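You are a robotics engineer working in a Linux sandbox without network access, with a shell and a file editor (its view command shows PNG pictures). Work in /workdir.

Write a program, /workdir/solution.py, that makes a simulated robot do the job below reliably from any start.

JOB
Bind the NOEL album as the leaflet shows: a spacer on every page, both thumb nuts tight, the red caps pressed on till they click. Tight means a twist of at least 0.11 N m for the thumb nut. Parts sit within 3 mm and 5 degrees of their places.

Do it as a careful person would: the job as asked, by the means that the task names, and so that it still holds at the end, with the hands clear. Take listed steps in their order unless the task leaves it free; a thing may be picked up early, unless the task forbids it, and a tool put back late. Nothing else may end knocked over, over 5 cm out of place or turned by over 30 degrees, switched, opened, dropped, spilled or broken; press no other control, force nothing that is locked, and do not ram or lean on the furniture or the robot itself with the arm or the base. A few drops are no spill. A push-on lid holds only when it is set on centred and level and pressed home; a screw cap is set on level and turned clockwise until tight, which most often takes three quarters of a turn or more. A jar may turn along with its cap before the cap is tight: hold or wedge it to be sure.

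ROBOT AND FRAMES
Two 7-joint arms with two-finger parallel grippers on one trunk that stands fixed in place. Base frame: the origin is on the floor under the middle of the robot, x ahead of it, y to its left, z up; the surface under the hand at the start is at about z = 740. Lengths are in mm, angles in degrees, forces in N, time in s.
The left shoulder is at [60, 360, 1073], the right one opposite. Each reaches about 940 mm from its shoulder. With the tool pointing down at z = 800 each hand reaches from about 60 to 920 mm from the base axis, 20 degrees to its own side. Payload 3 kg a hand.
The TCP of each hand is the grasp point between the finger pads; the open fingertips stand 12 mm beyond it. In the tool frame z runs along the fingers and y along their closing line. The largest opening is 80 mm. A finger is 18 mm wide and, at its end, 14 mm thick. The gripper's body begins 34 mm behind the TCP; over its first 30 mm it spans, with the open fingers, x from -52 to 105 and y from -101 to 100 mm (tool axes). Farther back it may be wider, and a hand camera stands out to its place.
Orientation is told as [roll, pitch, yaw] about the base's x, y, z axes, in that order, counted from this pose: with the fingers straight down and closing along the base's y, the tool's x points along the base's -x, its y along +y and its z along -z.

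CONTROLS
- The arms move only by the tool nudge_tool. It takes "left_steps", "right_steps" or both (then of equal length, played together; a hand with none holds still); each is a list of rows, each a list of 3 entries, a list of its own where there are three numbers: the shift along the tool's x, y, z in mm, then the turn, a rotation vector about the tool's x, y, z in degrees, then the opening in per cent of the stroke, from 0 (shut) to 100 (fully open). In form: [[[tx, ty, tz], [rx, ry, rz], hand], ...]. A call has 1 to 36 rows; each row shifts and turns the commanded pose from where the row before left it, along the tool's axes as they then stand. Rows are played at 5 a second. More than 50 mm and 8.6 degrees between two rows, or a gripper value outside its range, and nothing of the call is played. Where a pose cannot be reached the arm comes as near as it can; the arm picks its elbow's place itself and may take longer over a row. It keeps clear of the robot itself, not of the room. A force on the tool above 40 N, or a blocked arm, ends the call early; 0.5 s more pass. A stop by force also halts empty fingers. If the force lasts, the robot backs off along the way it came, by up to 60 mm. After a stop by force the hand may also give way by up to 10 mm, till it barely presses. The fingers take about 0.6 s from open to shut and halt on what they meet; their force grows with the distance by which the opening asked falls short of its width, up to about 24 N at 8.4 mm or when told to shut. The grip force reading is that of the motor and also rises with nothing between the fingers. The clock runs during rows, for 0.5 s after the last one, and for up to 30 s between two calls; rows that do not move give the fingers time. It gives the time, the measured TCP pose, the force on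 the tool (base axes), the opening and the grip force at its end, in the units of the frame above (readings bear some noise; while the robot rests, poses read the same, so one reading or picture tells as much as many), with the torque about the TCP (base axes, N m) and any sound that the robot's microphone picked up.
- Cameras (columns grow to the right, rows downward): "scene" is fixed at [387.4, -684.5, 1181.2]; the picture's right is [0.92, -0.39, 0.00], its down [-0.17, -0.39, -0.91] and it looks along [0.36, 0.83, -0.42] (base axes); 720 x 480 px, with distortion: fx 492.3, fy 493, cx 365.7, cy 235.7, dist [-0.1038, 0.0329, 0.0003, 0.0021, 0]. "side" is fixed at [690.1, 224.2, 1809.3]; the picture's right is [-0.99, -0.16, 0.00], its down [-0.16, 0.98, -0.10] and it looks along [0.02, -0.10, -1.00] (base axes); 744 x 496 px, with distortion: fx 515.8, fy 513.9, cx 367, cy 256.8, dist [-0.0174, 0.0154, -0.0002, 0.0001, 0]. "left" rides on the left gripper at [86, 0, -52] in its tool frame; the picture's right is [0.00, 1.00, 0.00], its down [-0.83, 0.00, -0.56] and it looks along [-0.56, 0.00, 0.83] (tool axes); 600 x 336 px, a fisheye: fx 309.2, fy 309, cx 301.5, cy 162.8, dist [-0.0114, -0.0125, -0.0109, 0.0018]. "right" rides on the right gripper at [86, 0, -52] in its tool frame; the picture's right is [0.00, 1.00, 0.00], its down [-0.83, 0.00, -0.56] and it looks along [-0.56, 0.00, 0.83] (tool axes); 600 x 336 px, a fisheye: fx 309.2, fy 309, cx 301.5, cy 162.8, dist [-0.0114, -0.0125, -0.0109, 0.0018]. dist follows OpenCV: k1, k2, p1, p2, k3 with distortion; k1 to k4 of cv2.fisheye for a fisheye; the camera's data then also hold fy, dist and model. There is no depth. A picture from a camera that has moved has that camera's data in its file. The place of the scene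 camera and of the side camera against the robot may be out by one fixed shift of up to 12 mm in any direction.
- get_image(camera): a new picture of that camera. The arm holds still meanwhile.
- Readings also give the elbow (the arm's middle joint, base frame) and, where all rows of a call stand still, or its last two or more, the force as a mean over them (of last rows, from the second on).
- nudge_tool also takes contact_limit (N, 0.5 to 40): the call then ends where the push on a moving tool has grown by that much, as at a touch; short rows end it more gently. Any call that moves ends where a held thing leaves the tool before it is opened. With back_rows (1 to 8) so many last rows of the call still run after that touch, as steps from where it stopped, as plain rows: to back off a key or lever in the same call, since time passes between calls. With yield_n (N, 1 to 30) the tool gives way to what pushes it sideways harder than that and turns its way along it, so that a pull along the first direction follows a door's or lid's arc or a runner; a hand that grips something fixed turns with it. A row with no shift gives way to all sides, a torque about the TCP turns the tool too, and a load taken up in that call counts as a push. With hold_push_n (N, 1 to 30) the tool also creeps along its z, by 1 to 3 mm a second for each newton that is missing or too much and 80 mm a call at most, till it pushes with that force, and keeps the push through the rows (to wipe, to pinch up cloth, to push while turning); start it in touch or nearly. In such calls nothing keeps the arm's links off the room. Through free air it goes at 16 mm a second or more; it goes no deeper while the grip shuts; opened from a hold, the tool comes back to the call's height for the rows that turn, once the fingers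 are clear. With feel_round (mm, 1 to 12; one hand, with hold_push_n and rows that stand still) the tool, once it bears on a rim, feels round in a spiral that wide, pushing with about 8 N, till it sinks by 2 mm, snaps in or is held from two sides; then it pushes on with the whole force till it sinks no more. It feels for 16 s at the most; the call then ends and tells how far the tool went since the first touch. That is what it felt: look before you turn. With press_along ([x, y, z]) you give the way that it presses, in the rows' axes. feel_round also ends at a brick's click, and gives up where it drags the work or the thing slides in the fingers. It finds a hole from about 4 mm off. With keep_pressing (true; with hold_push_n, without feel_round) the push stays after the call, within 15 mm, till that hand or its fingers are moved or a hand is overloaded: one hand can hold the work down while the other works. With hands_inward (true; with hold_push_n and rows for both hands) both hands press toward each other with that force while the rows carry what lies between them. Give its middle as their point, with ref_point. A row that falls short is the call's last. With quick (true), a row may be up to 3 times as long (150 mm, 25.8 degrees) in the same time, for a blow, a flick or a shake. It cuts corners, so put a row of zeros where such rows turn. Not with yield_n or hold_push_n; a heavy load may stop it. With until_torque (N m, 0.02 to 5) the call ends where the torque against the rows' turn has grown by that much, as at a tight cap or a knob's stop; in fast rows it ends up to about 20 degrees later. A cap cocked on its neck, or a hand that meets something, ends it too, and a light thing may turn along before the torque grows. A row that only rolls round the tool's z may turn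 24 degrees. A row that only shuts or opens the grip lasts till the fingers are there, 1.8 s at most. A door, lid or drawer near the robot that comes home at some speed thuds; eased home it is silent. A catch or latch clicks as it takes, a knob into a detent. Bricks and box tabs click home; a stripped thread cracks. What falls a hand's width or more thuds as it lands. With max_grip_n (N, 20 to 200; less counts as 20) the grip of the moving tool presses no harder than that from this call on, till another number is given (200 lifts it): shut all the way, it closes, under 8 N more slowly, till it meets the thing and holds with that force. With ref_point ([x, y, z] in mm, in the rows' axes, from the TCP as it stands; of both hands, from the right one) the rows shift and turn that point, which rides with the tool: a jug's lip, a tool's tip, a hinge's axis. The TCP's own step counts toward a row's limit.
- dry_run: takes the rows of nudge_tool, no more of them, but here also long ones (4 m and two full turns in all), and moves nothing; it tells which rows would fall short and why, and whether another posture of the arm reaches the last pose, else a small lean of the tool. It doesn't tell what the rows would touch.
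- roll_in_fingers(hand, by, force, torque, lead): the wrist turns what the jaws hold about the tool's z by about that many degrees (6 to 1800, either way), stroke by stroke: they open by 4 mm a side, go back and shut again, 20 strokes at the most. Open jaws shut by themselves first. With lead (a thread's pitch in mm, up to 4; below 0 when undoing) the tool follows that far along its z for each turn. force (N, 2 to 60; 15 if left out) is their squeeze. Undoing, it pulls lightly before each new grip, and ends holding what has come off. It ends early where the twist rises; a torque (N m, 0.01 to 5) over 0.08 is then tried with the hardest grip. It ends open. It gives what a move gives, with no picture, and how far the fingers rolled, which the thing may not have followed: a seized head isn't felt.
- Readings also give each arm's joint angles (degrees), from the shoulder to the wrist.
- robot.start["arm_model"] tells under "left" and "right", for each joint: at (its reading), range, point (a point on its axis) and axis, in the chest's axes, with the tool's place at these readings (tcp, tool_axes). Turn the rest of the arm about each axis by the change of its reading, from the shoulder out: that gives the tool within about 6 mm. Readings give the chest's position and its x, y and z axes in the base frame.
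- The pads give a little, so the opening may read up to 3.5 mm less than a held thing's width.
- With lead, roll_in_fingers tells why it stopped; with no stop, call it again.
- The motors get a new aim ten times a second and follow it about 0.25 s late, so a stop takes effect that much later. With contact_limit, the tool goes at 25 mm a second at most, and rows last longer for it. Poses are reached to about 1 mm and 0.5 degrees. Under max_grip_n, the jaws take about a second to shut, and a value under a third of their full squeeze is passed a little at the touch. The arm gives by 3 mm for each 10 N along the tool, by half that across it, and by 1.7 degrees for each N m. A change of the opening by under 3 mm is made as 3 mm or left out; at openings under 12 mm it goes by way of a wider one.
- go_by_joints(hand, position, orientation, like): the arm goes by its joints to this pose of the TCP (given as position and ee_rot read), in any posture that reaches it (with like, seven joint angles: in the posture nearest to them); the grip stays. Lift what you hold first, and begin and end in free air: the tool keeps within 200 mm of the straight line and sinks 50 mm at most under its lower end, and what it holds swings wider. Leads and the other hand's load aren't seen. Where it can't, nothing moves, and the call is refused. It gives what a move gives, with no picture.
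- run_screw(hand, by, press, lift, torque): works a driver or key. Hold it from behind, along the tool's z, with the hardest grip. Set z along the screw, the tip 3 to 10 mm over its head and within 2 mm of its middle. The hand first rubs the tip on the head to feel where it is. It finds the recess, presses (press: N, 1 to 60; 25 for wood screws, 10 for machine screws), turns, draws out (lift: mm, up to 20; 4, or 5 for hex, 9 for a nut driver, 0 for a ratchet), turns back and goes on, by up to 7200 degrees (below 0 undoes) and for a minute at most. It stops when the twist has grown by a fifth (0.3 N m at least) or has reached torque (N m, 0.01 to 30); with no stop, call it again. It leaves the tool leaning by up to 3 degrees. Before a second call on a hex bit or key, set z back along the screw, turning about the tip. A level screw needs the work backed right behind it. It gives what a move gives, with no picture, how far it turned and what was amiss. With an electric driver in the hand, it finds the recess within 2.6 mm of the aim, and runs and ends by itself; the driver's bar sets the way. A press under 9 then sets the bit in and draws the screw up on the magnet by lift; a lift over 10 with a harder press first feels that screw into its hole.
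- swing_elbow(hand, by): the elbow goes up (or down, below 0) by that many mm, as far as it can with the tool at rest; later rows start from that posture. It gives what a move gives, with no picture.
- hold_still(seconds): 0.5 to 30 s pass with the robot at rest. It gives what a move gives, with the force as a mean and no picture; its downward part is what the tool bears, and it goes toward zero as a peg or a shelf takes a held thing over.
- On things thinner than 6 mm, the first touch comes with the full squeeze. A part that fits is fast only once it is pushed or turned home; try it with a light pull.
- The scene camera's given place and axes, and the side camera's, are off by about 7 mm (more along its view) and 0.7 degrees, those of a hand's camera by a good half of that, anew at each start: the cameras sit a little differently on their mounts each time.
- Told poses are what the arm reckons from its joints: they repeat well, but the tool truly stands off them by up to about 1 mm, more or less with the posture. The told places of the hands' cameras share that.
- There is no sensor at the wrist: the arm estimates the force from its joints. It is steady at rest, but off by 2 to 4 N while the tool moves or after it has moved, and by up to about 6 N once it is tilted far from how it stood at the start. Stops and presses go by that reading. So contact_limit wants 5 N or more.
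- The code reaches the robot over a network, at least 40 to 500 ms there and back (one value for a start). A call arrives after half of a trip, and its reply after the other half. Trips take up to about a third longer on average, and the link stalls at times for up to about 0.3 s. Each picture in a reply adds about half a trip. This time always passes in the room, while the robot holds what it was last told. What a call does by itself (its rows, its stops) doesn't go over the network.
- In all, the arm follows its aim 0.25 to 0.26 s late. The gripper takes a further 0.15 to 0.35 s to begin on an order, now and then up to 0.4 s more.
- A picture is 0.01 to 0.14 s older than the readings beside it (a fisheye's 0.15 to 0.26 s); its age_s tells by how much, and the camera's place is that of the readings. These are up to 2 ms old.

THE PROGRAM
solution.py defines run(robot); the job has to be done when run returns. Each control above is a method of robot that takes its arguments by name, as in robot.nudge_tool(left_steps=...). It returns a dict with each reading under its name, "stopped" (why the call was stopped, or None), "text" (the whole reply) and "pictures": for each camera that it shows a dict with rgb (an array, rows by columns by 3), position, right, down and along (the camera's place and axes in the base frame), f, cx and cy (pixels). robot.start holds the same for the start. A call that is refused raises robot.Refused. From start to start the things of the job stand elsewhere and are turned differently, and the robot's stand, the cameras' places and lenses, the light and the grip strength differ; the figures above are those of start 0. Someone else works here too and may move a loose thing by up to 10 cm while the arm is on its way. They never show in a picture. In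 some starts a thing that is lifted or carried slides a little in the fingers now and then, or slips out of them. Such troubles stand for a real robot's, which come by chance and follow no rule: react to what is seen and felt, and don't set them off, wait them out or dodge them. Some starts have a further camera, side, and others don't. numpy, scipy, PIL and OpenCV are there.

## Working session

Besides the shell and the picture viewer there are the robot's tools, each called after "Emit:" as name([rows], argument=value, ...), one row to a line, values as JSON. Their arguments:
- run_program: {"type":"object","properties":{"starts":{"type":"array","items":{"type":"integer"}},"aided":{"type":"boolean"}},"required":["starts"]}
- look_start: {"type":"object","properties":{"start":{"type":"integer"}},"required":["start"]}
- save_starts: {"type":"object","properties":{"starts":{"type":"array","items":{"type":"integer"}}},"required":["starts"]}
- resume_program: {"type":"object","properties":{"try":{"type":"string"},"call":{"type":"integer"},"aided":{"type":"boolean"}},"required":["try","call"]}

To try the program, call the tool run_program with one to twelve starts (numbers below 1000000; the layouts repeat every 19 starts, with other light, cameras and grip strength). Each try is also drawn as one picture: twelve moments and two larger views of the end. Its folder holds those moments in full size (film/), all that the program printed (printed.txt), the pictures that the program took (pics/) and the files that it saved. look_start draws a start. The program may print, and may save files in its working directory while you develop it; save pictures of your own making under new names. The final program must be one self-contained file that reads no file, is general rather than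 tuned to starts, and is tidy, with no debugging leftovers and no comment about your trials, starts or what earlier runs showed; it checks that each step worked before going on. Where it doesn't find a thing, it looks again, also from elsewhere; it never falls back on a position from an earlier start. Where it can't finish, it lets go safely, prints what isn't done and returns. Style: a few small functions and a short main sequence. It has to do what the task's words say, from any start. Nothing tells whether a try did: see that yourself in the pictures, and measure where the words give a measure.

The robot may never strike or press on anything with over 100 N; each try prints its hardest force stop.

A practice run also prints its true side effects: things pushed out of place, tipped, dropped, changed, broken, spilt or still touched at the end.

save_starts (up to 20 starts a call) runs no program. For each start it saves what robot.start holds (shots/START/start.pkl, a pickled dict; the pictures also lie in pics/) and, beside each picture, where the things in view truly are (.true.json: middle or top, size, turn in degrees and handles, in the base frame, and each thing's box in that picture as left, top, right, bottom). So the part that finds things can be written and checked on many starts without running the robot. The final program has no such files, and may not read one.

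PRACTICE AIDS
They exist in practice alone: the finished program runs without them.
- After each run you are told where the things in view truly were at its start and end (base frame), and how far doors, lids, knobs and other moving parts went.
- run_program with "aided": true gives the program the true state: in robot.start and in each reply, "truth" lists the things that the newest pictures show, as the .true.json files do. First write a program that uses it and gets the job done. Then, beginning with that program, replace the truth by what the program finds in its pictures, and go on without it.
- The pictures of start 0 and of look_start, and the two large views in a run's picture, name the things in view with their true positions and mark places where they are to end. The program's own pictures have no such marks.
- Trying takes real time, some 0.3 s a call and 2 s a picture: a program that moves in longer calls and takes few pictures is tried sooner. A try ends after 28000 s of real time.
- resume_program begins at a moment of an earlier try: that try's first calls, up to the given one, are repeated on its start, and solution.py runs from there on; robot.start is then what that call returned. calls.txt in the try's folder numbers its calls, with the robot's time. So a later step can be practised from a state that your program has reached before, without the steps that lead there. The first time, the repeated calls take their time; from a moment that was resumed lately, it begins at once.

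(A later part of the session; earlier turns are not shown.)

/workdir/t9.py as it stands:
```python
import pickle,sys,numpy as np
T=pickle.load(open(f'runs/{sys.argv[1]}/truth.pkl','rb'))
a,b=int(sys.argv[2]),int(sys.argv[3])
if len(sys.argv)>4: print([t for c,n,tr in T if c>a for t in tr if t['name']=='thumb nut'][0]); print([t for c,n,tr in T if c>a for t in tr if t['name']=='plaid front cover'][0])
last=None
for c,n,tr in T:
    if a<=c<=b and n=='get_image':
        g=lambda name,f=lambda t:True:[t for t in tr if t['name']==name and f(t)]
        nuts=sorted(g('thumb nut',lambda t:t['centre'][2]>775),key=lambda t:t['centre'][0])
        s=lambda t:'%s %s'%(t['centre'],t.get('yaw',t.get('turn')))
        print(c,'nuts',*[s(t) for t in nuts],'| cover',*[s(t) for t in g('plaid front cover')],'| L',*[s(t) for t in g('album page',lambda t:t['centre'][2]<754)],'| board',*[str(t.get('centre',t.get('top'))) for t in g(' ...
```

```bash
cd /workdir && ls runs | tail -20 && cat runs/018_start5/log.txt | cut -c1-170 | head -230
```

```text
015_start11
015_start13
015_start15
015_start16
015_start17
015_start2
015_start4
015_start5
015_start6
015_start7
015_start9
016_start0
016_start11
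016_start13
016_start16
016_start2
016_start5
017_start13
018_start5
019_start16
[255] thaw runs/016_start5/state_255.pkl ['stopped', 'text', 'time', 'left_position', 'left_ee_rot']
[255] screw thumb nut left t=None real=491
[258]   #77 knob thumb nut [ 698.64 -383.54  746.23    0.     -0.     -0.  ] was [ 698.13 -383.51  746.25]
[258] pick thumb nut right 
[262]   #78 measure_held_knob [ 0.12  0.37  0.   -0.   -0.   -0.  ] 0.93
[263] put right 
[265]   #79 measure_held_knob [ 0.07 -0.06  0.   -0.   -0.   -0.  ] 0.78
[271]   #80 knob thumb nut [630.63  -0.94 746.29   0.    -0.    -0.  ] was [630.63  -0.35 746.  ]
[271] pick thumb nut left 
[275]   #81 measure_held_knob [ 0.07 -0.29  0.    0.   -0.01 -0.  ] 0.9
[278]   #82 measure_held_knob [ 0.07  0.06  0.    0.    0.   -0.  ] 0.71
[278]   #82 trace [-0.14  0.    0.   -0.  ] 0.76
[280]   #83 measure_held_knob [ 0.16  0.04  0.    0.   -0.   -0.  ] 0.69
[281]   stop stopped in row 7 (left hand): the force on the tool changed by as much as was asked; the commanded pose now li
[281]   set_on [-0.1  -0.27  4.84]
[283]   screw 270 1.2 stall None F [0.3 0.8 3.9]
[287]   #84 trace [ 0.72 -0.81  0.   -0.7 ] 0.66
[287]   #84 gauge [ 0.03  0.35  2.31 -0.01 -0.   -0.  ] 0.64
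[287]   gauge 4.81
[294]   screw 270 1.2 stall None F [-0.4  3.5  2.5]
[298]   #85 trace [-0.  -0.6  0.   0.3] 0.66
[298]   #85 gauge [ 0.03  0.34  1.72 -0.   -0.   -0.  ] 0.7
[298]   gauge 4.22
[303]   screw 270 1.2 stall None F [ 1.4 -1.5  0.6]
[307]   #86 trace [-0.16 -0.17  0.    0.  ] 0.65
[307]   #86 gauge [ 0.01  0.17  0.99 -0.   -0.   -0.  ] 0.72
[307]   gauge 3.49
[309]   screw 270 0.0 stall None F [ 0.9 -2.2  0.2]
[313]   #87 trace [ 0.27 -0.42  0.    0.  ] 0.65
[313]   #87 gauge [ 0.02  0.36  0.43 -0.   -0.    0.  ] 0.69
[313]   gauge 2.93
[319]   screw 270 0.0 stall None F [ 2.9 -1.5 -0.4]
[323]   #88 trace [-3.09  0.57  0.    0.  ] 0.63
[323]   #88 gauge [ 0.08  0.2  -1.27 -0.    0.   -0.  ] 0.66
[323]   gauge 1.23
[326]   screw 270 0.0 stall None F [-0.3 -1.9 -0.5]
[330]   #89 trace [-0.15  0.71  0.   -0.3 ] 0.63
[330]   #89 gauge [ 0.05  0.14 -1.7  -0.    0.   -0.  ] 0.64
[330]   gauge 0.8
[333]   screw 270 0.0 stall None F [ 0.6 -4.1  0.4]
[337]   #90 trace [-0.1 -0.5  0.   0. ] 0.63
[337]   #90 gauge [ 0.05  0.02 -2.4   0.    0.   -0.  ] 0.55
[337]   gauge 0.1
[343]   screw 270 0.0 stall None F [-0.1 -2.1  0.3]
[347]   #91 trace [0.73 0.41 0.   0.  ] 0.64
[347]   #91 gauge [ 0.01  0.19 -2.22 -0.   -0.    0.  ] 0.65
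[347]   gauge 0.28
[351]   screw 270 0.0 stall None F [-1.3  1.4  0.7]
[355]   #92 trace [ 1.94  0.78  0.   -1.  ] 0.65
[355]   #92 gauge [ 0.    0.08 -1.99 -0.   -0.   -0.  ] 0.65
[355]   gauge 0.51
[358]   stop stopped in row 2 (left hand): the torque grew by the amount asked; the commanded pose is now the measured one
[358]   screw 270 0 stall stopped in row 2 ( F [-1.3 -0.6  1.6]
[363]   #93 follow_board [ 0.41  2.19 -0.38  0.01 -0.02 -0.35] 0.93
[363]   follow_board [752.82 -15.78 746.     0.     0.   -90.36]
[363] screw thumb nut left t=768.0 real=1088
[366]   #94 knob thumb nut [ 574.75 -321.19  740.17    0.     -0.     -0.  ] was [ 574.95 -321.46  740.1 ]
[366] pick thumb nut right 
[370]   #95 measure_held_knob [ 0.05  0.06  0.   -0.   -0.01 -0.  ] 0.82
[371] put right 
[373]   #96 measure_held_knob [-0.08 -0.01  0.   -0.   -0.   -0.  ] 0.81
[379]   #97 knob thumb nut [633.26  -0.78 746.2   -0.    -0.01  -0.  ] was [632.92  -0.03 746.  ]
[379] pick thumb nut left 
[383]   #98 measure_held_knob [-1.01  0.39  0.   -0.   -0.   -0.  ] 0.85
[386]   #99 measure_held_knob [ 0.32 -0.15 -0.   -0.   -0.   -0.  ] 0.86
[386]   #99 trace [-0.31 -0.07  0.    0.7 ] 0.67
[390]   #100 measure_held_knob [-0.52  0.03 -0.   -0.    0.01  0.  ] 0.8
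[391]   stop stopped in row 7 (left hand): the force on the tool changed by as much as was asked; the commanded pose now li
[391]   set_on [-0.04 -1.2   5.02]
[393]   screw 112.5 1.2 stall None F [ 0.5 -2.   3.7]
[396]   #101 trace [-0.32 -0.24  0.   -0.3 ] 0.67
[396]   #101 gauge [-0.28 -0.21  2.14  0.   -0.01  0.  ] 0.81
[396]   gauge 4.64
[402]   screw 127.5 1.2 stall None F [-0.7 -1.2  4.5]
[405]   #102 trace [ 0.9  -1.08  0.    0.3 ] 0.67
[405]   #102 gauge [-0.3  -0.26  2.03  0.   -0.01  0.  ] 0.82
[405]   gauge 4.53
[409]   screw 127.5 1.2 stall None F [ 0.8 -0.3  5. ]
[412]   #103 trace [ 0.17 -0.62  0.   -0.  ] 0.66
[412]   #103 gauge [-0.3  -0.27  1.61  0.   -0.01  0.  ] 0.77
[412]   gauge 4.11
[416]   screw 127.5 1.2 stall None F [ 2.9 -0.9  4.9]
[419]   #104 trace [-0.15 -0.11  0.   -0.  ] 0.65
[419]   #104 gauge [-0.27 -0.22  1.24 -0.   -0.01  0.  ] 0.8
[419]   gauge 3.74
[423]   screw 127.5 1.2 stall None F [0.  2.5 5.1]
[426]   #105 trace [ 0.56 -0.05  0.   -0.  ] 0.64
[426]   #105 gauge [-0.22 -0.25  0.96  0.   -0.    0.  ] 0.74
[426]   gauge 3.46
[432]   screw 142.5 0.0 stall None F [-1.   2.3  1.6]
[435]   #106 trace [-0.3   0.97  0.   -0.3 ] 0.65
[435]   #106 gauge [-0.34 -0.3   0.67  0.   -0.01  0.  ] 0.81
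[435]   gauge 3.17
[438]   screw 127.5 0.0 stall None F [-1.6  1.7  3.1]
[441]   #107 trace [-0.07 -0.22  0.    0.  ] 0.65
[441]   #107 gauge [-0.34 -0.32  0.45  0.   -0.01  0.  ] 0.72
[441]   gauge 2.95
[444]   screw 127.5 0.0 stall None F [-1.6  1.6  1. ]
[447]   #108 trace [-0.33  1.13  0.   -0.3 ] 0.65
[447]   #108 gauge [-0.36 -0.33  0.23  0.   -0.01  0.  ] 0.82
[447]   gauge 2.73
[449]   screw 127.5 0.0 stall None F [-2.2  1.7  1.6]
[452]   #109 trace [ 0.43 -0.53  0.    0.3 ] 0.63
[452]   #109 gauge [-0.31 -0.28 -0.14  0.   -0.01  0.  ] 0.85
[452]   gauge 2.36
[456]   screw 127.5 0.0 stall None F [-1.2 -3.1  2.5]
[459]   #110 trace [ 0.16 -1.11  0.    0.3 ] 0.65
[459]   #110 gauge [-0.21 -0.17 -0.44 -0.   -0.01  0.  ] 0.78
[459]   gauge 2.06
[465]   screw 127.5 0.0 stall None F [-0.1 -2.7  1.5]
[468]   #111 trace [-0.39  0.42  0.    0.  ] 0.65
[468]   #111 gauge [-0.28 -0.23 -0.62  0.   -0.01  0.  ] 0.84
[468]   gauge 1.88
[474]   screw 127.5 0.0 stall None F [-1.7  0.6  1.6]
[477]   #112 trace [ 0.72 -0.4   0.    0.  ] 0.66
[477]   #112 gauge [-0.24 -0.16 -1.03 -0.   -0.01  0.  ] 0.78
[477]   gauge 1.47
[483]   screw 127.5 0.0 stall None F [-0.1 -0.1  1. ]
[486]   #113 trace [-0.26  0.07  0.    0.  ] 0.64
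[486]   #113 gauge [-0.31 -0.26 -1.16  0.   -0.01  0.  ] 0.81
[486]   gauge 1.34
[488]   screw 127.5 0.0 stall None F [0.6 0.2 4.2]
[491]   #114 trace [-0.08 -0.02  0.    0.3 ] 0.64
[491]   #114 gauge [-0.27 -0.22 -1.4   0.   -0.01  0.  ] 0.82
[491]   gauge 1.1
[493]   screw 127.5 0.0 stall None F [-0.9 -0.6  2.4]
[496]   #115 trace [ 0.38 -0.47  0.   -0.  ] 0.63
[496]   #115 gauge [-0.24 -0.18 -1.79 -0.   -0.01  0.  ] 0.77
[496]   gauge 0.71
[500]   screw 127.5 0.0 stall None F [-0.8  0.5  0.8]
[503]   #116 trace [-0.42  0.72  0.   -0.3 ] 0.59
[503]   #116 gauge [-0.27 -0.26 -1.95  0.   -0.    0.  ] 0.79
[503]   gauge 0.55
[509]   screw 135.0 0.0 stall None F [-1.5 -0.7  2.3]
[512]   #117 trace [ 0.25  0.07  0.   -0.3 ] 0.62
[512]   #117 gauge [-0.32 -0.25 -2.18  0.   -0.01  0.  ] 0.79
[512]   gauge 0.32
[514]   screw 127.5 0.0 stall None F [ 0.8 -0.1  2.6]
[517]   #118 trace [ 0.29 -0.72  0.   -0.  ] 0.63
[517]   #118 gauge [-0.32 -0.26 -2.25  0.   -0.01  0.  ] 0.79
[517]   gauge 0.25
[520]   screw 127.5 0.0 stall None F [ 1.5 -0.1  1.8]
[523]   #119 trace [0.11 0.12 0.   0.  ] 0.6
[523]   #119 gauge [-0.27 -0.35 -2.07  0.01 -0.   -0.  ] 0.79
[523]   gauge 0.43
[526]   screw 135.0 0.0 stall None F [ 2.  -0.5  2.2]
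[529]   #120 trace [ 0.28 -0.22  0.    0.  ] 0.63
[529]   #120 gauge [-0.23 -0.17 -2.24 -0.   -0.01  0.  ] 0.78
[529]   gauge 0.26
[535]   screw 127.5 0.0 stall None F [ 0.4 -0.6  1.6]
[538]   #121 trace [-0.12  0.84  0.   -0.3 ] 0.61
[538]   #121 gauge [-0.27 -0.21 -2.17  0.   -0.01  0.  ] 0.8
[538]   gauge 0.33
[540]   stop stopped in row 3 (left hand): the torque grew by the amount asked; the commanded pose is now the measured one
[540]   screw 127.5 0 stall stopped in row 3 ( F [-1.4  0.  -0.2]
[544]   #122 follow_board [ 1.61 -0.48 -0.38  0.01 -0.02 -0.  ] 0.94
[544]   follow_board [752.33 -17.39 746.     0.     0.   -90.36]
[544] label left t=1171.8 real=1807
[547]   #123 measure_flat [-0.14  0.5   0.36  0.02  0.01 -0.06] 0.86
[547] pick label right 
[552]   #124 measure_held_flat [-0.77  0.38 -0.92 -0.01  0.41  0.09] 0.86
[552] put right 
[554]   #125 measure_held_flat [ 0.19 -0.06  0.28  0.    0.01  0.01] 0.89
[560]   #126 measure_flat [ 3.43 -0.1  -1.21 -0.   -0.38  1.21] 0.54
[560]   #126 measure_flat [ 4.72 -0.47  3.42  6.13 -1.89  1.05] 0.58
[560]   #126 measure_flat [ 4.73 -0.1   3.42  0.43 -1.8   1.25] 0.58
[560]   #126 measure_flat [ 4.74  0.25  3.43 -5.01 -1.72  1.32] 0.58
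[560]   #126 measure_flat [ 0.53  0.17 -2.35  5.56 -7.83  0.76] 0.74
[560]   #126 measure_flat [ 0.56 -0.17 -2.4  -0.05 -7.8   1.22] 0.75
[560]   #126 measure_flat [ 4.4  -0.44 -2.21 -5.01 -1.51  1.27] 0.58
[560]   #126 measure_flat [-7.41  0.73  2.81  4.22  4.02  0.38] 0.42
[560]   #126 measure_flat [ 1.56 -0.14 -7.72 -0.23 -4.22  1.28] 0.59
[560]   #126 measure_flat [ 1.74 -1.17 -7.75 -4.88 -4.21  1.59] 0.59
[560]   #126 measure_flat [-2.12  0.   -0.19  0.07  0.48 -0.02] 0.75
[562]   #127 measure_flat [ 0.17 -0.35 -0.33 -0.    0.05 -0.09] 0.75
[562] pick label left 
[567]   #128 measure_held_flat [ 0.66  0.09  0.11  0.36 -0.25 -0.22] 0.88
[567] thread label front cover left 
[569]   #129 measure_held_flat [-0.04  0.15  0.03  0.11  0.04 -0.01] 0.87
[569]   #129 trace [0.43 0.56 0.   0.3 ] 0.72
[573]   #130 measure_held_flat [-0.36 -0.05  0.13  0.04  0.22  0.05] 0.8
[576]   #131 measure_seated [ 0.59 -1.13 -8.1  -0.01 -0.72 -0.2 ] 0.86
[576] press cap left t=1233.9 real=1880
[579]   #132 knob cap [ 737.34 -410.33  745.64    0.      0.     -0.35] was [ 736.93 -410.39  745.69]
[579] pick cap right 
[583]   #133 measure_held_knob [ 0.42 -0.23 -0.    0.    0.    0.  ] 0.71
[584] put right 
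[586]   #134 measure_held_knob [ 0.22 -0.05 -0.    0.    0.01  0.  ] 0.7
[592]   #135 knob cap [632.31  -2.02 745.53   0.     0.    -0.35] was [632.43  -1.64 746.  ]
[592] pick cap left 
[596]   #136 measure_held_knob [ 0.47  0.49 -0.   -0.    0.    0.  ] 0.74
[599]   #137 measure_held_knob [ 0.22  0.03 -0.    0.    0.    0.  ] 0.72
[599]   #137 trace [-0.46 -1.25  0.    0.3 ] 0.49
[601]   #138 measure_held_knob [-0.05  0.2  -0.    0.    0.    0.  ] 0.64
[602]   stop stopped in row 7 (left hand): the force on the tool changed by as much as was asked; the commanded pose now li
[602]   set_on [0.41 0.04 4.31]
[616]   push [809.64  55.13 793.84] F [-0.7 -1.9  5.6] clicks 0
[619]   #139 trace [-1.27 -0.36  0.   -0.7 ] 0.46
[619]   #139 gauge [ 0.11 -0.11 -0.7  -0.    0.    0.  ] 0.53
[619]   gauge 1.8
[619] tap cap left 
[621]   stop stopped in row 7 (left hand): the force on the tool changed by as much as was asked; the commanded pose now li
[628]   SOUND heard: snap
[629]   push [809.61  54.88 801.74] F [ 1.  -1.6  3.5] clicks 1
[632]   #140 trace [-0.21 -0.12  0.    0.  ] 0.47
[632]   #140 gauge [ 0.14 -0.19 -1.95 -0.    0.01  0.  ] 0.6
[632]   gauge 0.55
[632] press cap left t=1330.9 real=2057
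[635]   #141 knob cap [ 696.81 -203.97  745.47   -0.      0.     -0.35] was [ 696.19 -204.02  745.66]
[635] pick cap right 
[639]   #142 measure_held_knob [ 0.09 -0.69 -0.    0.    0.    0.  ] 0.73
[640] put right 
[642]   #143 measure_held_knob [ 0.1  -0.09 -0.    0.    0.01  0.  ] 0.68
[648]   #144 knob cap [632.59  -1.99 745.59  -0.     0.    -0.35] was [632.43  -1.64 746.  ]
[648] pick cap left 
[653]   #145 measure_held_knob [-0.04 -0.34 -0.    0.    0.    0.  ] 0.7
[656]   #146 measure_held_knob [ 0.11  0.2  -0.    0.    0.   -0.  ] 0.65
[656]   #146 trace [0.18 0.15 0.   0.  ] 0.44
[658]   #147 measure_held_knob [ 0.05  0.02 -0.    0.    0.    0.  ] 0.7
[659]   set_on [0.34 1.05 1.43]
[664]   SOUND heard: snap
[665]   push [808.41  14.31 794.69] F [ 1.8 -2.1  5.2] clicks 2
[668]   #148 trace [-0.69  0.01  0.   -0.7 ] 0.48
[668]   #148 gauge [ 0.11 -0.09 -2.17 -0.    0.01  0.  ] 0.47
[668]   gauge 0.33
[671] END 1405.8 2147
```

```bash
cd /workdir && python3 t9.py 018_start5 0 2000 | cut -c1-220
```

```text
258 nuts | cover [814.0, 49.0, 780.0] -90.0 | L [814.0, -14.0, 752.0] -90.0 | board [753.0, -15.0, 746.0]
262 nuts | cover [814.0, 49.0, 780.0] -90.0 | L [814.0, -14.0, 752.0] -90.0 | board [753.0, -15.0, 746.0]
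265 nuts | cover [814.0, 49.0, 780.0] -90.0 | L [814.0, -14.0, 752.0] -90.0 | board [753.0, -15.0, 746.0]
271 nuts | cover [814.0, 49.0, 780.0] -90.0 | L [814.0, -14.0, 752.0] -90.0 | board [753.0, -15.0, 746.0]
275 nuts | cover [814.0, 49.0, 780.0] -90.0 | L [814.0, -14.0, 752.0] -90.0 | board [753.0, -15.0, 746.0]
278 nuts [796.0, 108.0, 803.0] 117.0 | cover [814.0, 49.0, 780.0] -90.0 | L [814.0, -14.0, 752.0] -90.0 | board [753.0, -15.0, 746.0]
280 nuts [792.0, 87.0, 792.0] 118.0 | cover [814.0, 49.0, 780.0] -90.0 | L [814.0, -14.0, 752.0] -90.0 | board [753.0, -15.0, 746.0]
287 nuts [793.0, 87.0, 788.0] -153.0 | cover [813.0, 49.0, 780.0] -90.0 | L [813.0, -15.0, 752.0] -90.0 | board [753.0, -15.0, 746.0]
298 nuts [792.0, 87.0, 787.0] -63.0 | cover [812.0, 49.0, 780.0] -90.0 | L [813.0, -15.0, 752.0] -90.0 | board [753.0, -16.0, 746.0]
307 nuts [791.0, 87.0, 787.0] 28.0 | cover [812.0, 48.0, 780.0] -90.0 | L [812.0, -15.0, 752.0] -90.0 | board [753.0, -16.0, 746.0]
313 nuts [791.0, 87.0, 786.0] 118.0 | cover [812.0, 48.0, 780.0] -90.0 | L [812.0, -15.0, 752.0] -90.0 | board [753.0, -16.0, 746.0]
323 nuts [791.0, 89.0, 785.0] -152.0 | cover [812.0, 52.0, 780.0] -90.0 | L [812.0, -14.0, 752.0] -90.0 | board [753.0, -16.0, 746.0]
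330 nuts [792.0, 89.0, 785.0] -63.0 | cover [813.0, 52.0, 780.0] -90.0 | L [812.0, -13.0, 752.0] -90.0 | board [753.0, -16.0, 746.0]
337 nuts [791.0, 89.0, 784.0] 28.0 | cover [812.0, 52.0, 780.0] -90.0 | L [812.0, -13.0, 752.0] -90.0 | board [752.0, -16.0, 746.0]
347 nuts [792.0, 89.0, 784.0] 128.0 | cover [813.0, 51.0, 780.0] -91.0 | L [812.0, -13.0, 752.0] -91.0 | board [752.0, -15.0, 746.0]
355 nuts [793.0, 88.0, 784.0] 108.0 | cover [813.0, 49.0, 780.0] -91.0 | L [812.0, -15.0, 752.0] -91.0 | board [752.0, -15.0, 746.0]
363 nuts [793.0, 88.0, 784.0] 109.0 | cover [813.0, 49.0, 780.0] -91.0 | L [813.0, -15.0, 752.0] -90.0 | board [752.0, -15.0, 746.0]
366 nuts [793.0, 88.0, 784.0] 109.0 | cover [813.0, 49.0, 780.0] -91.0 | L [813.0, -15.0, 752.0] -90.0 | board [752.0, -15.0, 746.0]
370 nuts [793.0, 88.0, 784.0] 109.0 | cover [813.0, 49.0, 780.0] -91.0 | L [813.0, -15.0, 752.0] -90.0 | board [752.0, -15.0, 746.0]
373 nuts [793.0, 88.0, 784.0] 109.0 | cover [813.0, 49.0, 780.0] -91.0 | L [813.0, -15.0, 752.0] -90.0 | board [752.0, -15.0, 746.0]
379 nuts [793.0, 88.0, 784.0] 109.0 | cover [813.0, 49.0, 780.0] -91.0 | L [813.0, -15.0, 752.0] -90.0 | board [752.0, -15.0, 746.0]
383 nuts [793.0, 88.0, 784.0] 109.0 | cover [813.0, 49.0, 780.0] -91.0 | L [813.0, -15.0, 752.0] -90.0 | board [752.0, -15.0, 746.0]
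386 nuts [793.0, 88.0, 784.0] 109.0 [852.0, 99.0, 802.0] -111.0 | cover [813.0, 49.0, 780.0] -91.0 | L [813.0, -15.0, 752.0] -90.0 | board [752.0, -15.0, 746.0]
390 nuts [793.0, 88.0, 784.0] 109.0 [834.0, 88.0, 792.0] -111.0 | cover [813.0, 49.0, 780.0] -91.0 | L [813.0, -15.0, 752.0] -90.0 | board [752.0, -15.0, 746.0]
396 nuts [793.0, 88.0, 784.0] 109.0 [835.0, 88.0, 788.0] 136.0 | cover [813.0, 50.0, 780.0] -91.0 | L [813.0, -14.0, 752.0] -90.0 | board [752.0, -15.0, 746.0]
405 nuts [791.0, 87.0, 784.0] 109.0 [833.0, 87.0, 788.0] 8.0 | cover [811.0, 49.0, 780.0] -91.0 | L [812.0, -15.0, 752.0] -90.0 | board [752.0, -15.0, 746.0]
412 nuts [791.0, 87.0, 784.0] 109.0 [833.0, 87.0, 788.0] -117.0 | cover [811.0, 49.0, 780.0] -91.0 | L [812.0, -15.0, 752.0] -90.0 | board [752.0, -16.0, 746.0]
419 nuts [791.0, 87.0, 784.0] 109.0 [833.0, 87.0, 787.0] 116.0 | cover [811.0, 49.0, 780.0] -91.0 | L [812.0, -15.0, 752.0] -90.0 | board [752.0, -16.0, 746.0]
426 nuts [791.0, 87.0, 784.0] 109.0 [833.0, 87.0, 787.0] -12.0 | cover [811.0, 48.0, 780.0] -91.0 | L [811.0, -15.0, 752.0] -90.0 | board [752.0, -16.0, 746.0]
435 nuts [792.0, 87.0, 784.0] 109.0 [834.0, 87.0, 787.0] -155.0 | cover [812.0, 49.0, 780.0] -91.0 | L [812.0, -15.0, 752.0] -90.0 | board [752.0, -16.0, 746.0]
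441 nuts [791.0, 87.0, 784.0] 109.0 [833.0, 87.0, 786.0] 78.0 | cover [812.0, 48.0, 780.0] -91.0 | L [812.0, -15.0, 752.0] -90.0 | board [752.0, -16.0, 746.0]
447 nuts [792.0, 87.0, 784.0] 109.0 [834.0, 87.0, 786.0] -50.0 | cover [812.0, 48.0, 780.0] -91.0 | L [812.0, -15.0, 752.0] -91.0 | board [752.0, -16.0, 746.0]
452 nuts [792.0, 87.0, 784.0] 109.0 [834.0, 86.0, 786.0] -178.0 | cover [812.0, 48.0, 780.0] -91.0 | L [812.0, -16.0, 752.0] -91.0 | board [752.0, -16.0, 746.0]
459 nuts [791.0, 87.0, 784.0] 109.0 [833.0, 87.0, 786.0] 56.0 | cover [811.0, 48.0, 780.0] -91.0 | L [811.0, -16.0, 752.0] -90.0 | board [752.0, -16.0, 746.0]
468 nuts [791.0, 87.0, 784.0] 109.0 [833.0, 87.0, 785.0] -70.0 | cover [811.0, 48.0, 780.0] -91.0 | L [811.0, -16.0, 752.0] -90.0 | board [752.0, -16.0, 746.0]
477 nuts [791.0, 87.0, 784.0] 109.0 [833.0, 86.0, 785.0] 162.0 | cover [811.0, 48.0, 780.0] -91.0 | L [812.0, -16.0, 752.0] -90.0 | board [752.0, -16.0, 746.0]
486 nuts [791.0, 87.0, 784.0] 109.0 [833.0, 86.0, 785.0] 35.0 | cover [811.0, 48.0, 780.0] -91.0 | L [811.0, -16.0, 752.0] -90.0 | board [752.0, -16.0, 746.0]
491 nuts [791.0, 87.0, 784.0] 109.0 [833.0, 86.0, 784.0] -93.0 | cover [811.0, 48.0, 780.0] -90.0 | L [812.0, -16.0, 752.0] -90.0 | board [752.0, -16.0, 746.0]
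496 nuts [791.0, 86.0, 784.0] 109.0 [833.0, 86.0, 784.0] 139.0 | cover [811.0, 48.0, 780.0] -91.0 | L [811.0, -16.0, 752.0] -90.0 | board [752.0, -16.0, 746.0]
503 nuts [791.0, 87.0, 784.0] 109.0 [833.0, 86.0, 784.0] 13.0 | cover [811.0, 48.0, 780.0] -91.0 | L [812.0, -16.0, 752.0] -90.0 | board [752.0, -16.0, 746.0]
512 nuts [791.0, 87.0, 784.0] 109.0 [833.0, 86.0, 784.0] -111.0 | cover [811.0, 48.0, 780.0] -91.0 | L [811.0, -16.0, 752.0] -90.0 | board [752.0, -16.0, 746.0]
517 nuts [791.0, 86.0, 784.0] 109.0 [833.0, 86.0, 784.0] -119.0 | cover [811.0, 48.0, 780.0] -91.0 | L [811.0, -16.0, 752.0] -90.0 | board [752.0, -17.0, 746.0]
523 nuts [791.0, 86.0, 784.0] 109.0 [833.0, 86.0, 784.0] -120.0 | cover [811.0, 47.0, 780.0] -91.0 | L [811.0, -16.0, 752.0] -90.0 | board [752.0, -17.0, 746.0]
529 nuts [791.0, 86.0, 784.0] 109.0 [833.0, 85.0, 784.0] -121.0 | cover [811.0, 47.0, 780.0] -91.0 | L [811.0, -17.0, 752.0] -90.0 | board [752.0, -17.0, 746.0]
538 nuts [791.0, 86.0, 784.0] 109.0 [833.0, 85.0, 784.0] -122.0 | cover [811.0, 47.0, 780.0] -91.0 | L [812.0, -17.0, 752.0] -90.0 | board [752.0, -17.0, 746.0]
544 nuts [792.0, 86.0, 784.0] 109.0 [834.0, 86.0, 784.0] -122.0 | cover [812.0, 47.0, 780.0] -91.0 | L [813.0, -17.0, 752.0] -90.0 | board [752.0, -17.0, 746.0]
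547 nuts [792.0, 86.0, 784.0] 109.0 [834.0, 86.0, 784.0] -122.0 | cover [812.0, 47.0, 780.0] -91.0 | L [813.0, -17.0, 752.0] -90.0 | board [752.0, -17.0, 746.0]
552 nuts [792.0, 86.0, 784.0] 109.0 [834.0, 86.0, 784.0] -122.0 | cover [812.0, 47.0, 780.0] -91.0 | L [813.0, -17.0, 752.0] -90.0 | board [752.0, -17.0, 746.0]
554 nuts [792.0, 86.0, 784.0] 109.0 [834.0, 86.0, 784.0] -122.0 | cover [812.0, 47.0, 780.0] -91.0 | L [813.0, -17.0, 752.0] -90.0 | board [752.0, -17.0, 746.0]
560 nuts [792.0, 86.0, 784.0] 109.0 [834.0, 86.0, 784.0] -122.0 | cover [812.0, 47.0, 780.0] -91.0 | L [813.0, -17.0, 752.0] -90.0 | board [752.0, -17.0, 746.0]
562 nuts [792.0, 86.0, 784.0] 109.0 [834.0, 86.0, 784.0] -122.0 | cover [812.0, 47.0, 780.0] -91.0 | L [813.0, -17.0, 752.0] -90.0 | board [752.0, -17.0, 746.0]
567 nuts [792.0, 86.0, 784.0] 109.0 [834.0, 86.0, 784.0] -122.0 | cover [812.0, 47.0, 780.0] -91.0 | L [813.0, -17.0, 752.0] -90.0 | board [752.0, -17.0, 746.0]
569 nuts [792.0, 86.0, 784.0] 109.0 [834.0, 86.0, 784.0] -122.0 | cover [812.0, 47.0, 780.0] -91.0 | L [813.0, -17.0, 752.0] -90.0 | board [752.0, -17.0, 746.0]
573 nuts [792.0, 86.0, 784.0] 109.0 [834.0, 86.0, 784.0] -122.0 | cover [812.0, 47.0, 780.0] -91.0 | L [813.0, -17.0, 752.0] -90.0 | board [752.0, -17.0, 746.0]
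576 nuts [791.0, 86.0, 784.0] 110.0 [833.0, 86.0, 784.0] -121.0 | cover [811.0, 47.0, 780.0] -91.0 | L [812.0, -17.0, 752.0] -90.0 | board [752.0, -17.0, 746.0]
579 nuts [791.0, 86.0, 784.0] 110.0 [833.0, 86.0, 784.0] -121.0 | cover [811.0, 47.0, 780.0] -91.0 | L [812.0, -17.0, 752.0] -90.0 | board [752.0, -17.0, 746.0]
583 nuts [791.0, 86.0, 784.0] 110.0 [833.0, 86.0, 784.0] -121.0 | cover [811.0, 47.0, 780.0] -91.0 | L [812.0, -17.0, 752.0] -90.0 | board [752.0, -17.0, 746.0]
586 nuts [791.0, 86.0, 784.0] 110.0 [833.0, 86.0, 784.0] -121.0 | cover [811.0, 47.0, 780.0] -91.0 | L [812.0, -17.0, 752.0] -90.0 | board [752.0, -17.0, 746.0]
592 nuts [791.0, 86.0, 784.0] 110.0 [833.0, 86.0, 784.0] -121.0 | cover [811.0, 47.0, 780.0] -91.0 | L [812.0, -17.0, 752.0] -90.0 | board [752.0, -17.0, 746.0]
596 nuts [791.0, 86.0, 784.0] 110.0 [833.0, 86.0, 784.0] -121.0 | cover [811.0, 47.0, 780.0] -91.0 | L [812.0, -17.0, 752.0] -90.0 | board [752.0, -17.0, 746.0]
599 nuts [791.0, 86.0, 784.0] 110.0 [833.0, 86.0, 784.0] -121.0 | cover [811.0, 47.0, 780.0] -91.0 | L [812.0, -17.0, 752.0] -90.0 | board [752.0, -17.0, 746.0]
601 nuts [791.0, 86.0, 784.0] 110.0 [833.0, 86.0, 784.0] -121.0 | cover [811.0, 47.0, 780.0] -91.0 | L [812.0, -17.0, 752.0] -90.0 | board [752.0, -17.0, 746.0]
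619 nuts [790.0, 87.0, 784.0] 109.0 [832.0, 87.0, 784.0] -122.0 | cover [810.0, 48.0, 780.0] -91.0 | L [811.0, -16.0, 752.0] -90.0 | board [752.0, -17.0, 746.0]
632 nuts [790.0, 87.0, 784.0] 109.0 [832.0, 87.0, 784.0] -122.0 | cover [810.0, 49.0, 780.0] -91.0 | L [811.0, -15.0, 752.0] -90.0 | board [752.0, -17.0, 746.0]
635 nuts [790.0, 87.0, 784.0] 109.0 [832.0, 87.0, 784.0] -122.0 | cover [810.0, 49.0, 780.0] -91.0 | L [811.0, -15.0, 752.0] -90.0 | board [752.0, -17.0, 746.0]
639 nuts [790.0, 87.0, 784.0] 109.0 [832.0, 87.0, 784.0] -122.0 | cover [810.0, 49.0, 780.0] -91.0 | L [811.0, -15.0, 752.0] -90.0 | board [752.0, -17.0, 746.0]
642 nuts [790.0, 87.0, 784.0] 109.0 [832.0, 87.0, 784.0] -122.0 | cover [810.0, 49.0, 780.0] -91.0 | L [811.0, -15.0, 752.0] -90.0 | board [752.0, -17.0, 746.0]
648 nuts [790.0, 87.0, 784.0] 109.0 [832.0, 87.0, 784.0] -122.0 | cover [810.0, 49.0, 780.0] -91.0 | L [811.0, -15.0, 752.0] -90.0 | board [752.0, -17.0, 746.0]
653 nuts [790.0, 87.0, 784.0] 109.0 [832.0, 87.0, 784.0] -122.0 | cover [810.0, 49.0, 780.0] -91.0 | L [811.0, -15.0, 752.0] -90.0 | board [752.0, -17.0, 746.0]
656 nuts [790.0, 87.0, 784.0] 109.0 [832.0, 87.0, 784.0] -122.0 | cover [810.0, 49.0, 780.0] -91.0 | L [811.0, -15.0, 752.0] -90.0 | board [752.0, -17.0, 746.0]
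658 nuts [790.0, 87.0, 784.0] 109.0 [832.0, 87.0, 784.0] -122.0 | cover [810.0, 49.0, 780.0] -91.0 | L [811.0, -15.0, 752.0] -90.0 | board [752.0, -17.0, 746.0]
668 nuts [790.0, 88.0, 784.0] 109.0 [832.0, 88.0, 784.0] -122.0 | cover [809.0, 50.0, 780.0] -92.0 | L [811.0, -15.0, 752.0] -90.0 | board [752.0, -17.0, 746.0]
```

```bash
cd /workdir && ls runs/019_start16 | grep -v pkl; ls runs/015_start2 | grep -v pkl; python3 t9.py 019_start16 0 2000 | sed -e 's/\.0//g' | awk -F'|' '{k=$2 $3; if (k!=p) print; p=k}' | cut -c1-170; grep -v -E "trace|gauge \[|measure_held|#" runs/019_start16/log.txt | cut -c1-110 | grep -v "gauge" | head -120
```

```text
calls.txt
film
film.png
log.txt
pics
printed.txt
solution.py
calls.txt
film
film.png
log.txt
pics
printed.txt
solution.py
239 nuts | cover [809, 101, 780] -89 | L [810, 36, 752] -90 | board [750, 35, 746]
348 nuts [787, 140, 788] 77 | cover [808, 102, 780] -90 | L [808, 38, 752] -90 | board [749, 35, 746]
359 nuts [787, 141, 787] 166 | cover [807, 103, 780] -90 | L [808, 38, 752] -90 | board [749, 35, 746]
370 nuts [787, 140, 787] -105 | cover [807, 102, 780] -90 | L [808, 38, 752] -90 | board [749, 35, 746]
380 nuts [787, 141, 786] -15 | cover [807, 103, 780] -90 | L [808, 38, 752] -90 | board [749, 36, 746]
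390 nuts [787, 141, 785] 75 | cover [807, 103, 780] -91 | L [808, 38, 752] -90 | board [749, 36, 746]
397 nuts [788, 141, 785] 165 | cover [808, 102, 780] -91 | L [809, 38, 752] -90 | board [749, 36, 746]
405 nuts [788, 138, 784] -103 | cover [809, 99, 780] -90 | L [809, 35, 752] -90 | board [749, 35, 746]
413 nuts [789, 138, 784] 100 | cover [810, 99, 780] -91 | L [809, 36, 752] -90 | board [749, 35, 746]
420 nuts [789, 140, 784] 94 | cover [810, 101, 780] -91 | L [810, 38, 752] -91 | board [750, 35, 746]
431 nuts [789, 140, 784] 98 | cover [810, 101, 780] -90 | L [812, 38, 752] -89 | board [750, 35, 746]
462 nuts [788, 139, 784] 99 [830, 139, 788] -143 | cover [810, 100, 780] -89 | L [811, 37, 752] -89 | board [750, 35, 746]
470 nuts [788, 140, 784] 98 [830, 140, 787] -54 | cover [809, 101, 780] -90 | L [811, 38, 752] -89 | board [750, 35, 746]
481 nuts [788, 140, 784] 99 [830, 140, 787] 36 | cover [810, 101, 780] -89 | L [811, 38, 752] -89 | board [750, 35, 746]
489 nuts [788, 139, 784] 99 [830, 140, 786] 125 | cover [809, 101, 780] -89 | L [811, 38, 752] -89 | board [750, 35, 746]
495 nuts [788, 140, 784] 99 [830, 140, 786] -146 | cover [809, 101, 780] -90 | L [811, 38, 752] -89 | board [750, 35, 746]
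501 nuts [788, 139, 784] 98 [830, 139, 785] -57 | cover [809, 101, 780] -90 | L [810, 38, 752] -89 | board [750, 35, 746]
511 nuts [788, 139, 784] 99 [830, 139, 784] 32 | cover [809, 100, 780] -90 | L [811, 37, 752] -89 | board [750, 35, 746]
521 nuts [789, 140, 784] 98 [831, 140, 784] 178 | cover [811, 101, 780] -90 | L [811, 38, 752] -90 | board [749, 35, 746]
530 nuts [789, 141, 784] 99 [831, 141, 784] 176 | cover [811, 102, 781] -90 | L | board [750, 35, 746]
537 nuts [789, 140, 784] 98 [831, 140, 784] 173 | cover [809, 102, 780] -91 | L [809, 39, 752] -90 | board [749, 35, 746]
548 nuts [788, 140, 784] 98 [830, 140, 784] 172 | cover [809, 102, 780] -91 | L [810, 39, 752] -90 | board [749, 35, 746]
650 nuts [788, 140, 784] 98 [830, 140, 784] 172 | cover [809, 102, 780] -91 | L [809, 39, 752] -90 | board [749, 35, 746]
678 nuts [787, 140, 784] 98 [829, 140, 784] 172 | cover [807, 102, 780] -92 | L [809, 39, 752] -90 | board [749, 35, 746]
704 nuts [787, 140, 784] 98 [829, 140, 784] 172 | cover [807, 102, 780] -93 | L [809, 39, 752] -90 | board [749, 35, 746]
[237] thaw runs/016_start16/state_237.pkl ['stopped', 'text', 'time', 'left_position', 'left_ee_rot']
[237] screw thumb nut left t=None real=383
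[239] pick thumb nut left 
[252] Mishap: the thumb nut slid in the fingers
[252] recover left 
[253] put left 
[260]   follow_board [751.74  35.8  746.     0.     0.   -89.75]
[260] screw thumb nut left t=413.7 real=436
[262] pick thumb nut left 
[275] Mishap: the thumb nut slid in the fingers
[275] recover left 
[276] put left 
[283]   follow_board [751.99  35.62 746.     0.     0.   -89.76]
[283] screw thumb nut left t=454.7 real=484
[285] pick thumb nut left 
[292]   stop stopped in row 5 (left hand): the held thing left the tool; the commanded pose is now the measure
[292] Mishap: stopped in row 5 (left hand): the held thing left the tool; the commanded pose is now the measur
[292] recover left 
[296]   follow_board [751.41  35.61 746.     0.     0.   -89.75]
[303]   located thumb nut [ 727.23 -110.21  746.38    0.     -0.     -0.  ] near [737.51 -90.46 809.12]
[303] screw thumb nut right t=500.0 real=522
[306] pick thumb nut left 
[319] Mishap: the thumb nut slid in the fingers
[319] recover left 
[320] put left 
[327]   follow_board [752.04  35.77 746.     0.     0.   -89.76]
[327] screw thumb nut left t=542.6 real=581
[329] pick thumb nut left 
[342]   stop stopped in row 6 (left hand): the force on the tool changed by as much as was asked; the commande
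[342]   set_on [0.2  0.6  4.47]
[344]   screw 240.0 1.2 stall None F [-2.   1.5  3.3]
[355]   screw 270 1.2 stall None F [ 3.1 -2.1  1.8]
[366]   screw 270 1.2 stall None F [ 1.7 -1.7  3.5]
[376]   screw 270 0.0 stall None F [ 2.4 -0.2  0.1]
[386]   screw 270 0.0 stall None F [ 1.4 -0.9 -0.4]
[393]   screw 270 0.0 stall None F [1.9 1.1 1.6]
[401]   screw 270 0.0 stall None F [-2.7 -0.4  1.8]
[409]   screw 270 0.0 stall None F [1.2 2.  0.6]
[416]   screw 270 0.0 stall None F [-1.5  1.   0.4]
[426]   stop stopped in row 2 (left hand): the torque grew by the amount asked; the commanded pose is now the 
[426]   screw 270 0 stall stopped in row 2 ( F [ 0.2 -0.2 -0.1]
[431]   follow_board [751.99  35.38 746.     0.     0.   -89.82]
[431] screw thumb nut left t=789.3 real=1104
[434] pick thumb nut right 
[439] put right 
[447] pick thumb nut left 
[457]   stop stopped in row 8 (left hand): the force on the tool changed by as much as was asked; the commande
[457]   set_on [ 0.29 -0.09  5.04]
[459]   screw 180.0 1.2 stall None F [ 2.4 -1.2  2.7]
[466]   screw 270 1.2 stall None F [ 2.2 -0.3  1.1]
[477]   screw 270 1.2 stall None F [ 4.  -0.7  2.3]
[485]   screw 270 1.2 stall None F [ 5.3 -0.9  1.7]
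[491]   screw 270 0.0 stall None F [ 1.3 -3.1  1.3]
[497]   screw 270 0.0 stall None F [0.6 0.6 1.2]
[507]   screw 270 0.0 stall None F [ 1.   1.1 -0.4]
[517]   screw 270 0.0 stall None F [ 2.4 -0.4  0.4]
[526]   screw 270 0.0 stall None F [ 1.4 -0.3  1.1]
[533]   screw 270 0.0 stall None F [ 0.5 -4.4  0.7]
[543]   stop stopped in row 6 (left hand): the torque grew by the amount asked; the commanded pose is now the 
[543]   screw 270 0 stall stopped in row 6 ( F [ 1.7 -1.1  1.7]
[548]   follow_board [751.08  35.95 746.     0.     0.   -89.78]
[548] label left t=1072.3 real=1738
[550] pick label left 
[555] thread label front cover left 
[567] press cap left t=1098.1 real=1780
[570] pick cap right 
[575] put right 
[583] pick cap left 
[592] Mishap: the cap slid in the fingers
[592] recover left 
[593] put left 
[596]   stop stopped in row 7 (left hand): the force on the tool changed by as much as was asked; the commande
[600]   follow_board [751.31  35.7  746.     0.     0.   -89.76]
[600] press cap left t=1158.0 real=1844
[602] pick cap left 
[615] Mishap: the cap slid in the fingers
[615] recover left 
[616] put left 
[619]   stop stopped in row 7 (left hand): the force on the tool changed by as much as was asked; the commande
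[623]   follow_board [751.36  35.91 746.     0.     0.   -89.74]
[623] press cap left t=1198.3 real=1899
[625] pick cap left 
[636]   stop stopped in row 6 (left hand): the force on the tool changed by as much as was asked; the commande
[636]   set_on [-0.21  0.06  5.46]
[647]   push [808.22 108.58 800.22] F [0.9 0.2 3.7] clicks 0
[647] Mishap: the cap did not go onto its pin
[647] recover left 
[648] put left 
[655]   follow_board [751.45  35.8  746.     0.     0.   -89.73]
[655] press cap left t=1250.9 real=2003
[657] pick cap left 
[667]   stop stopped in row 7 (left hand): the force on the tool changed by as much as was asked; the commande
[667]   set_on [0.43 0.45 1.64]
[674]   SOUND heard: snap
[675]   push [808.72 107.51 795.22] F [4.2 0.  3.9] clicks 1
[678] press cap left t=1284.4 real=2083
[680] pick cap left 
[690]   stop stopped in row 6 (left hand): the force on the tool changed by as much as was asked; the commande
[690]   set_on [0.72 0.82 3.84]
[700]   SOUND heard: snap
[701]   push [805.71  67.33 795.11] F [ 2.8 -0.2  1.1] clicks 2
[707] END 1323.7 2179
```

```bash
cd /workdir && cat src/d_measure.py && sed -n 1,75p src/d_bench.py && awk '/^\[(239|24[0-9]|25[0-2]|26[2-9]|27[0-5]|30[6-9]|31[0-9]|58[3-9]|59[0-2]|60[2-9]|61[0-5]|62[5-9]|63[0-9])\]/' runs/019_start16/log.txt | grep -E "measure_held|Mishap" | cut -c1-100
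```

```text
# ------------------------------------------------------------------ close looks

def measure_flat(view, part, rough, bench):
    """The pose of a loose flat part in a close picture, or None if it is not about where the rough pose has it."""
    model = edges_of(part)
    pose, agreed = fit(view, model, rough, (6, 6, 0, 0, 0, 3), (5, 5, 2, 0.5, 0.5, 3))
    if agreed < 0.62 or part.fallen:
        guesses = [rough @ shift(z=z) @ spin(roll) for z in (-6, 0, 6) for roll in (-7, 0, 7)] + [bench.resting(part, pose)]
        tilted = [fit(view, model, guess, (6, 6, 0, 0, 0, 3), (5, 5, 4, 5, 3, 3)) for guess in guesses]
        pose, agreed = max(tilted + [(pose, agreed)], key=lambda result: result[1])
    return pose if agreed > 0.5 else None


def end_on(hand, knob):
    """A tool pose from which the camera looks at one end of a lying nut or cap, if it can at the mouth."""
    toward = yaw_of(knob.pose @ spin(y=-90))
    poses = [frame(knob.centre + [0, 0, 38], toward + turn) @ DOWN for turn in (0, 25, -25, 180)]
    return hand.leaning(next(pose for pose in poses if abs(hand.twist(pose)) <= 156))


def hole_doubt(view, knob, pose):
    """How far the end that faces the camera disagrees with the pose: only the mouth has a dark hole."""
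    eye = view.eye(pose)
    image, _, _ = view.plan(pose @ shift(z=knob.height * (eye[2] > 0)), (5, 5), 0.25)
    radius = norm(np.indices(image.shape[:2]) - 20, axis=0) / 4
    grey = image.sum(2)
    dark = np.clip((0.9 - np.percentile(grey[radius < 2.5], 20) / np.median(grey[radius > 3.8])) / 0.35, 0, 1)
    return abs(dark - (eye[2] < 0)) * min(1.0, 2 * abs(eye[2]) / norm(eye))


def measure_knob(view, knob, rough, bench):
    """The pose of a nut or cap in a close picture, or None if it is not about where the rough pose has it."""
    model, centre, results = edges_of(knob), carry(rough, [0, 0, knob.height / 2]), []
    was = 90 * round(tilt_of(rough) / 90)
    body = np.vstack([ring((0, 0), knob.radius / 2, z * knob.height, 12)[:, :3] for z in (0.1, 0.3, 0.5, 0.7)])
    ground, floors = bench.ground(bench.knobs, 0), bench.floors(centre)
    for tilt, turns in ((0, [0]), (180, [0]), (90, range(0, 360, 20))):
        reach, doubt = ((0, 12, 12, 0, 0, 0), (0.7, 8, 8, 10, 0.1, 0.1)) if tilt == 90 else ((12, 12, 0, 0, 0, 0), (8, 8, 0.7, 0.1, 0.1, 0.1))
        for floor, turn in itertools.product(floors, turns):
            pose, agreed = fit(view, model, knob.posed((*centre[:2], floor), yaw_of(rough @ spin(y=-was)) + turn, tilt), reach, doubt)
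            if abs(ground(ring(carry(pose, [0, 0, knob.height / 2]), 3, 0, 12)).max() - floor) < 2:
                colours = view.sample(view.rgb, view.project(carry(pose, body))[None])[0]
                flaws = 0.3 * hole_doubt(view, knob, pose) + 1.5 * knob.discord(colours) + 0.09 * (tilt == 90 != was)
                results.append((agreed - flaws, pose))
        if any(score > 0.6 for score, _ in results):
            break
    score, pose = max(results, key=lambda result: result[0], default=(0, None))
    return pose if score > 0.44 else None


def measure_held_flat(view, part, held):
    """The pose of a flat part in the fingers, where it may have swivelled."""
    pivot = shift(inv(held)[0, 3])
    model = lambda eye: edges_of(part)(carry(pivot, eye)) - np.r_[pivot[:3, 3], 0, 0, 0]
    pose, agreed = fit(view, model, view.tool @ held @ pivot, (3, 1.5, 1.5, 0, 6, 0), (3, 1, 1.5, 1, 4, 1))
    return pose @ inv(pivot), agreed


def measure_held_knob(view, knob, held):
    return fit(view, edges_of(knob), view.tool @ held, (2, 2, 0, 0, 0, 0), (2, 2, 0.02, 0.1, 0.1, 0.1))


def measure_seated(view, part):
    """The pose of a flat part that should lie in its seat, but may hang higher on the pins."""
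    if part.pattern is not None:
        return trace(view, part, part.pose @ shift(z=2), 6, 5)
    return fit(view, edges_of(part), part.pose @ shift(z=7), (1.5, 1.5, 10, 0, 0, 0), (1.5, 1.5, 3, 0.5, 2, 0.7))


# ------------------------------------------------------------------ the bench

def box_corners(pose, box, margin):
    x0, x1, y0, y1, top = box
    return carry(pose, [(x0 - margin, y0 - margin, top), (x1 + margin, y0 - margin, top),
                        (x1 + margin, y1 + margin, top), (x0 - margin, y1 + margin, top)])


def covers_of(part, margin):
    """Level polygons that cover a part from above."""
    if isinstance(part, Flat):
        return [box_corners(part.pose, box, margin) for box in part.boxes()]
    radius = part.radius if part.upright else np.hypot(part.radius, part.height / 2)
    top = part.centre[2] + (part.height / 2 if part.upright else part.radius)
    return [ring(part.centre, radius + margin, top, 16)[:, :3]]


def relief(polygons):
    """A function that tells the height of the highest polygon, or of the table, at any points."""
    heights, corner = np.full((900, 2000), TABLE_TOP, np.float32), np.array([300, -1000])
    for polygon in sorted(polygons, key=lambda p: p[:, 2].max()):
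        cells = np.round(16 * (polygon[:, :2] - corner))[:, ::-1].astype(np.int32)
        cv2.fillConvexPoly(heights, cells, polygon[:, 2].max(), shift=4)

    def height(points):
        cells = np.clip(np.round(points[..., :2] - corner).astype(int), 0, np.subtract(heights.shape, 1))
        return heights[cells[..., 0], cells[..., 1]]
    return height


def zone(parts, margin):
    """A function that tells which points lie on or beside any of the parts."""
    height = relief([polygon for part in parts for polygon in covers_of(part, margin)])
    return lambda points: height(points) > TABLE_TOP


class Bench:
    """What is known about the things on the table."""

    def __init__(self, pose):
        self.board = Flat("board", (-420, 420), 150, 6, BLUE, corner=0.1, holes=(), pose=pose)
        self.back, self.pages, self.spacers, self.cover, self.label = make_kit()
        self.flats = [self.back, *self.pages, self.cover, *self.spacers, self.label]
        self.nuts = [Knob("thumb nut", 8.5, 12, ((0, 0.14), (0.05, 0.32))) for _ in range(2)]
        self.caps = [Knob("cap", 7, 9, ((0.65, 3), (0.65, 3))) for _ in range(2)]
        self.knobs = self.nuts + self.caps
        self.bound, self.rests, self.row = [self.back], [], []
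        self.bumps = []  # where the fingers met something

    def known(self, without=()):
        return [part for part in self.flats + self.knobs + self.rests if part.pose is not None and part not in without]

    def ground(self, without=(), margin=1.5):
        """The relief of the bench. A loose spacer stands out more, lest it be gripped with a page that lies on it."""
        polygons = covers_of(self.board, 2 * margin)
        for part in self.bumps + self.known(without):
            guard = 3 if margin and part in self.spacers and part not in self.bound else 0
            polygons += [polygon + [0, 0, guard] for polygon in covers_of(part, margin)]
        return relief(polygons)

    def inside(self, points):
        """How far points lie within the board's edge."""
        return (np.divide(BOARD_SIZE, 2) - np.abs(carry(inv(self.board.pose), points)[..., :2])).min(-1)

    def floors(self, point):
        """The heights at which a nut or cap near a point may stand."""
        ground = self.ground(self.knobs, 0)
        heights, counts = np.unique(ground(np.vstack([ring(point, radius, 0, 12) for radius in (3, 6, 9, 12)])).round(), return_counts=True)
        return heights[counts > 5]

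    def note_rests(self):
        """The board has pegs, and rests that stay behind when the flat parts are taken."""
        self.rests = [Flat("peg", (-2, 2), 2, 4, BLUE, pose=self.board.pose @ shift(x, y, 4)) for x, y in PEGS]
[243]   #76 measure_held_knob [-0.11  0.4  -0.    0.    0.    0.  ] 0.89
[246]   #77 measure_held_knob [ 0.63 -1.    0.   -0.   -0.   -0.  ] 0.76
[252]   #78 measure_held_knob [ 0.07 -0.12 -0.   -0.01 -0.   -0.  ] 0.76
[252] Mishap: the thumb nut slid in the fingers
[268]   #82 measure_held_knob [-0.07  0.91 -0.   -0.    0.   -0.  ] 0.89
[271]   #83 measure_held_knob [ 0.61 -0.59 -0.   -0.    0.    0.  ] 0.9
[275]   #84 measure_held_knob [ 0.08 -0.07 -0.    0.    0.    0.  ] 0.81
[275] Mishap: the thumb nut slid in the fingers
[310]   #94 measure_held_knob [-0.39 -0.27 -0.    0.   -0.   -0.  ] 0.94
[313]   #95 measure_held_knob [ 1.03  0.21  0.    0.   -0.    0.  ] 0.79
[319]   #96 measure_held_knob [-0.14 -0.08  0.    0.   -0.01 -0.  ] 0.79
[319] Mishap: the thumb nut slid in the fingers
[587]   #140 measure_held_knob [-0.22  0.83 -0.    0.    0.01  0.  ] 0.7
[590]   #141 measure_held_knob [-0.17  0.11 -0.    0.    0.    0.  ] 0.62
[592]   #142 measure_held_knob [-1.5   0.31 -0.    0.    0.    0.  ] 0.57
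[592] Mishap: the cap slid in the fingers
[606]   #146 measure_held_knob [ 0.69  0.48 -0.   -0.    0.    0.  ] 0.78
[609]   #147 measure_held_knob [-3.23  0.43 -0.    0.    0.    0.  ] 0.56
[615]   #148 measure_held_knob [-0.11 -0.02 -0.    0.    0.    0.  ] 0.57
[615] Mishap: the cap slid in the fingers
[630]   #152 measure_held_knob [ 0.45  0.79 -0.   -0.    0.    0.  ] 0.73
[633]   #153 measure_held_knob [ 0.02  0.15 -0.    0.    0.    0.  ] 0.7
[635]   #154 measure_held_knob [-0.32  0.05 -0.    0.    0.    0.  ] 0.65
```

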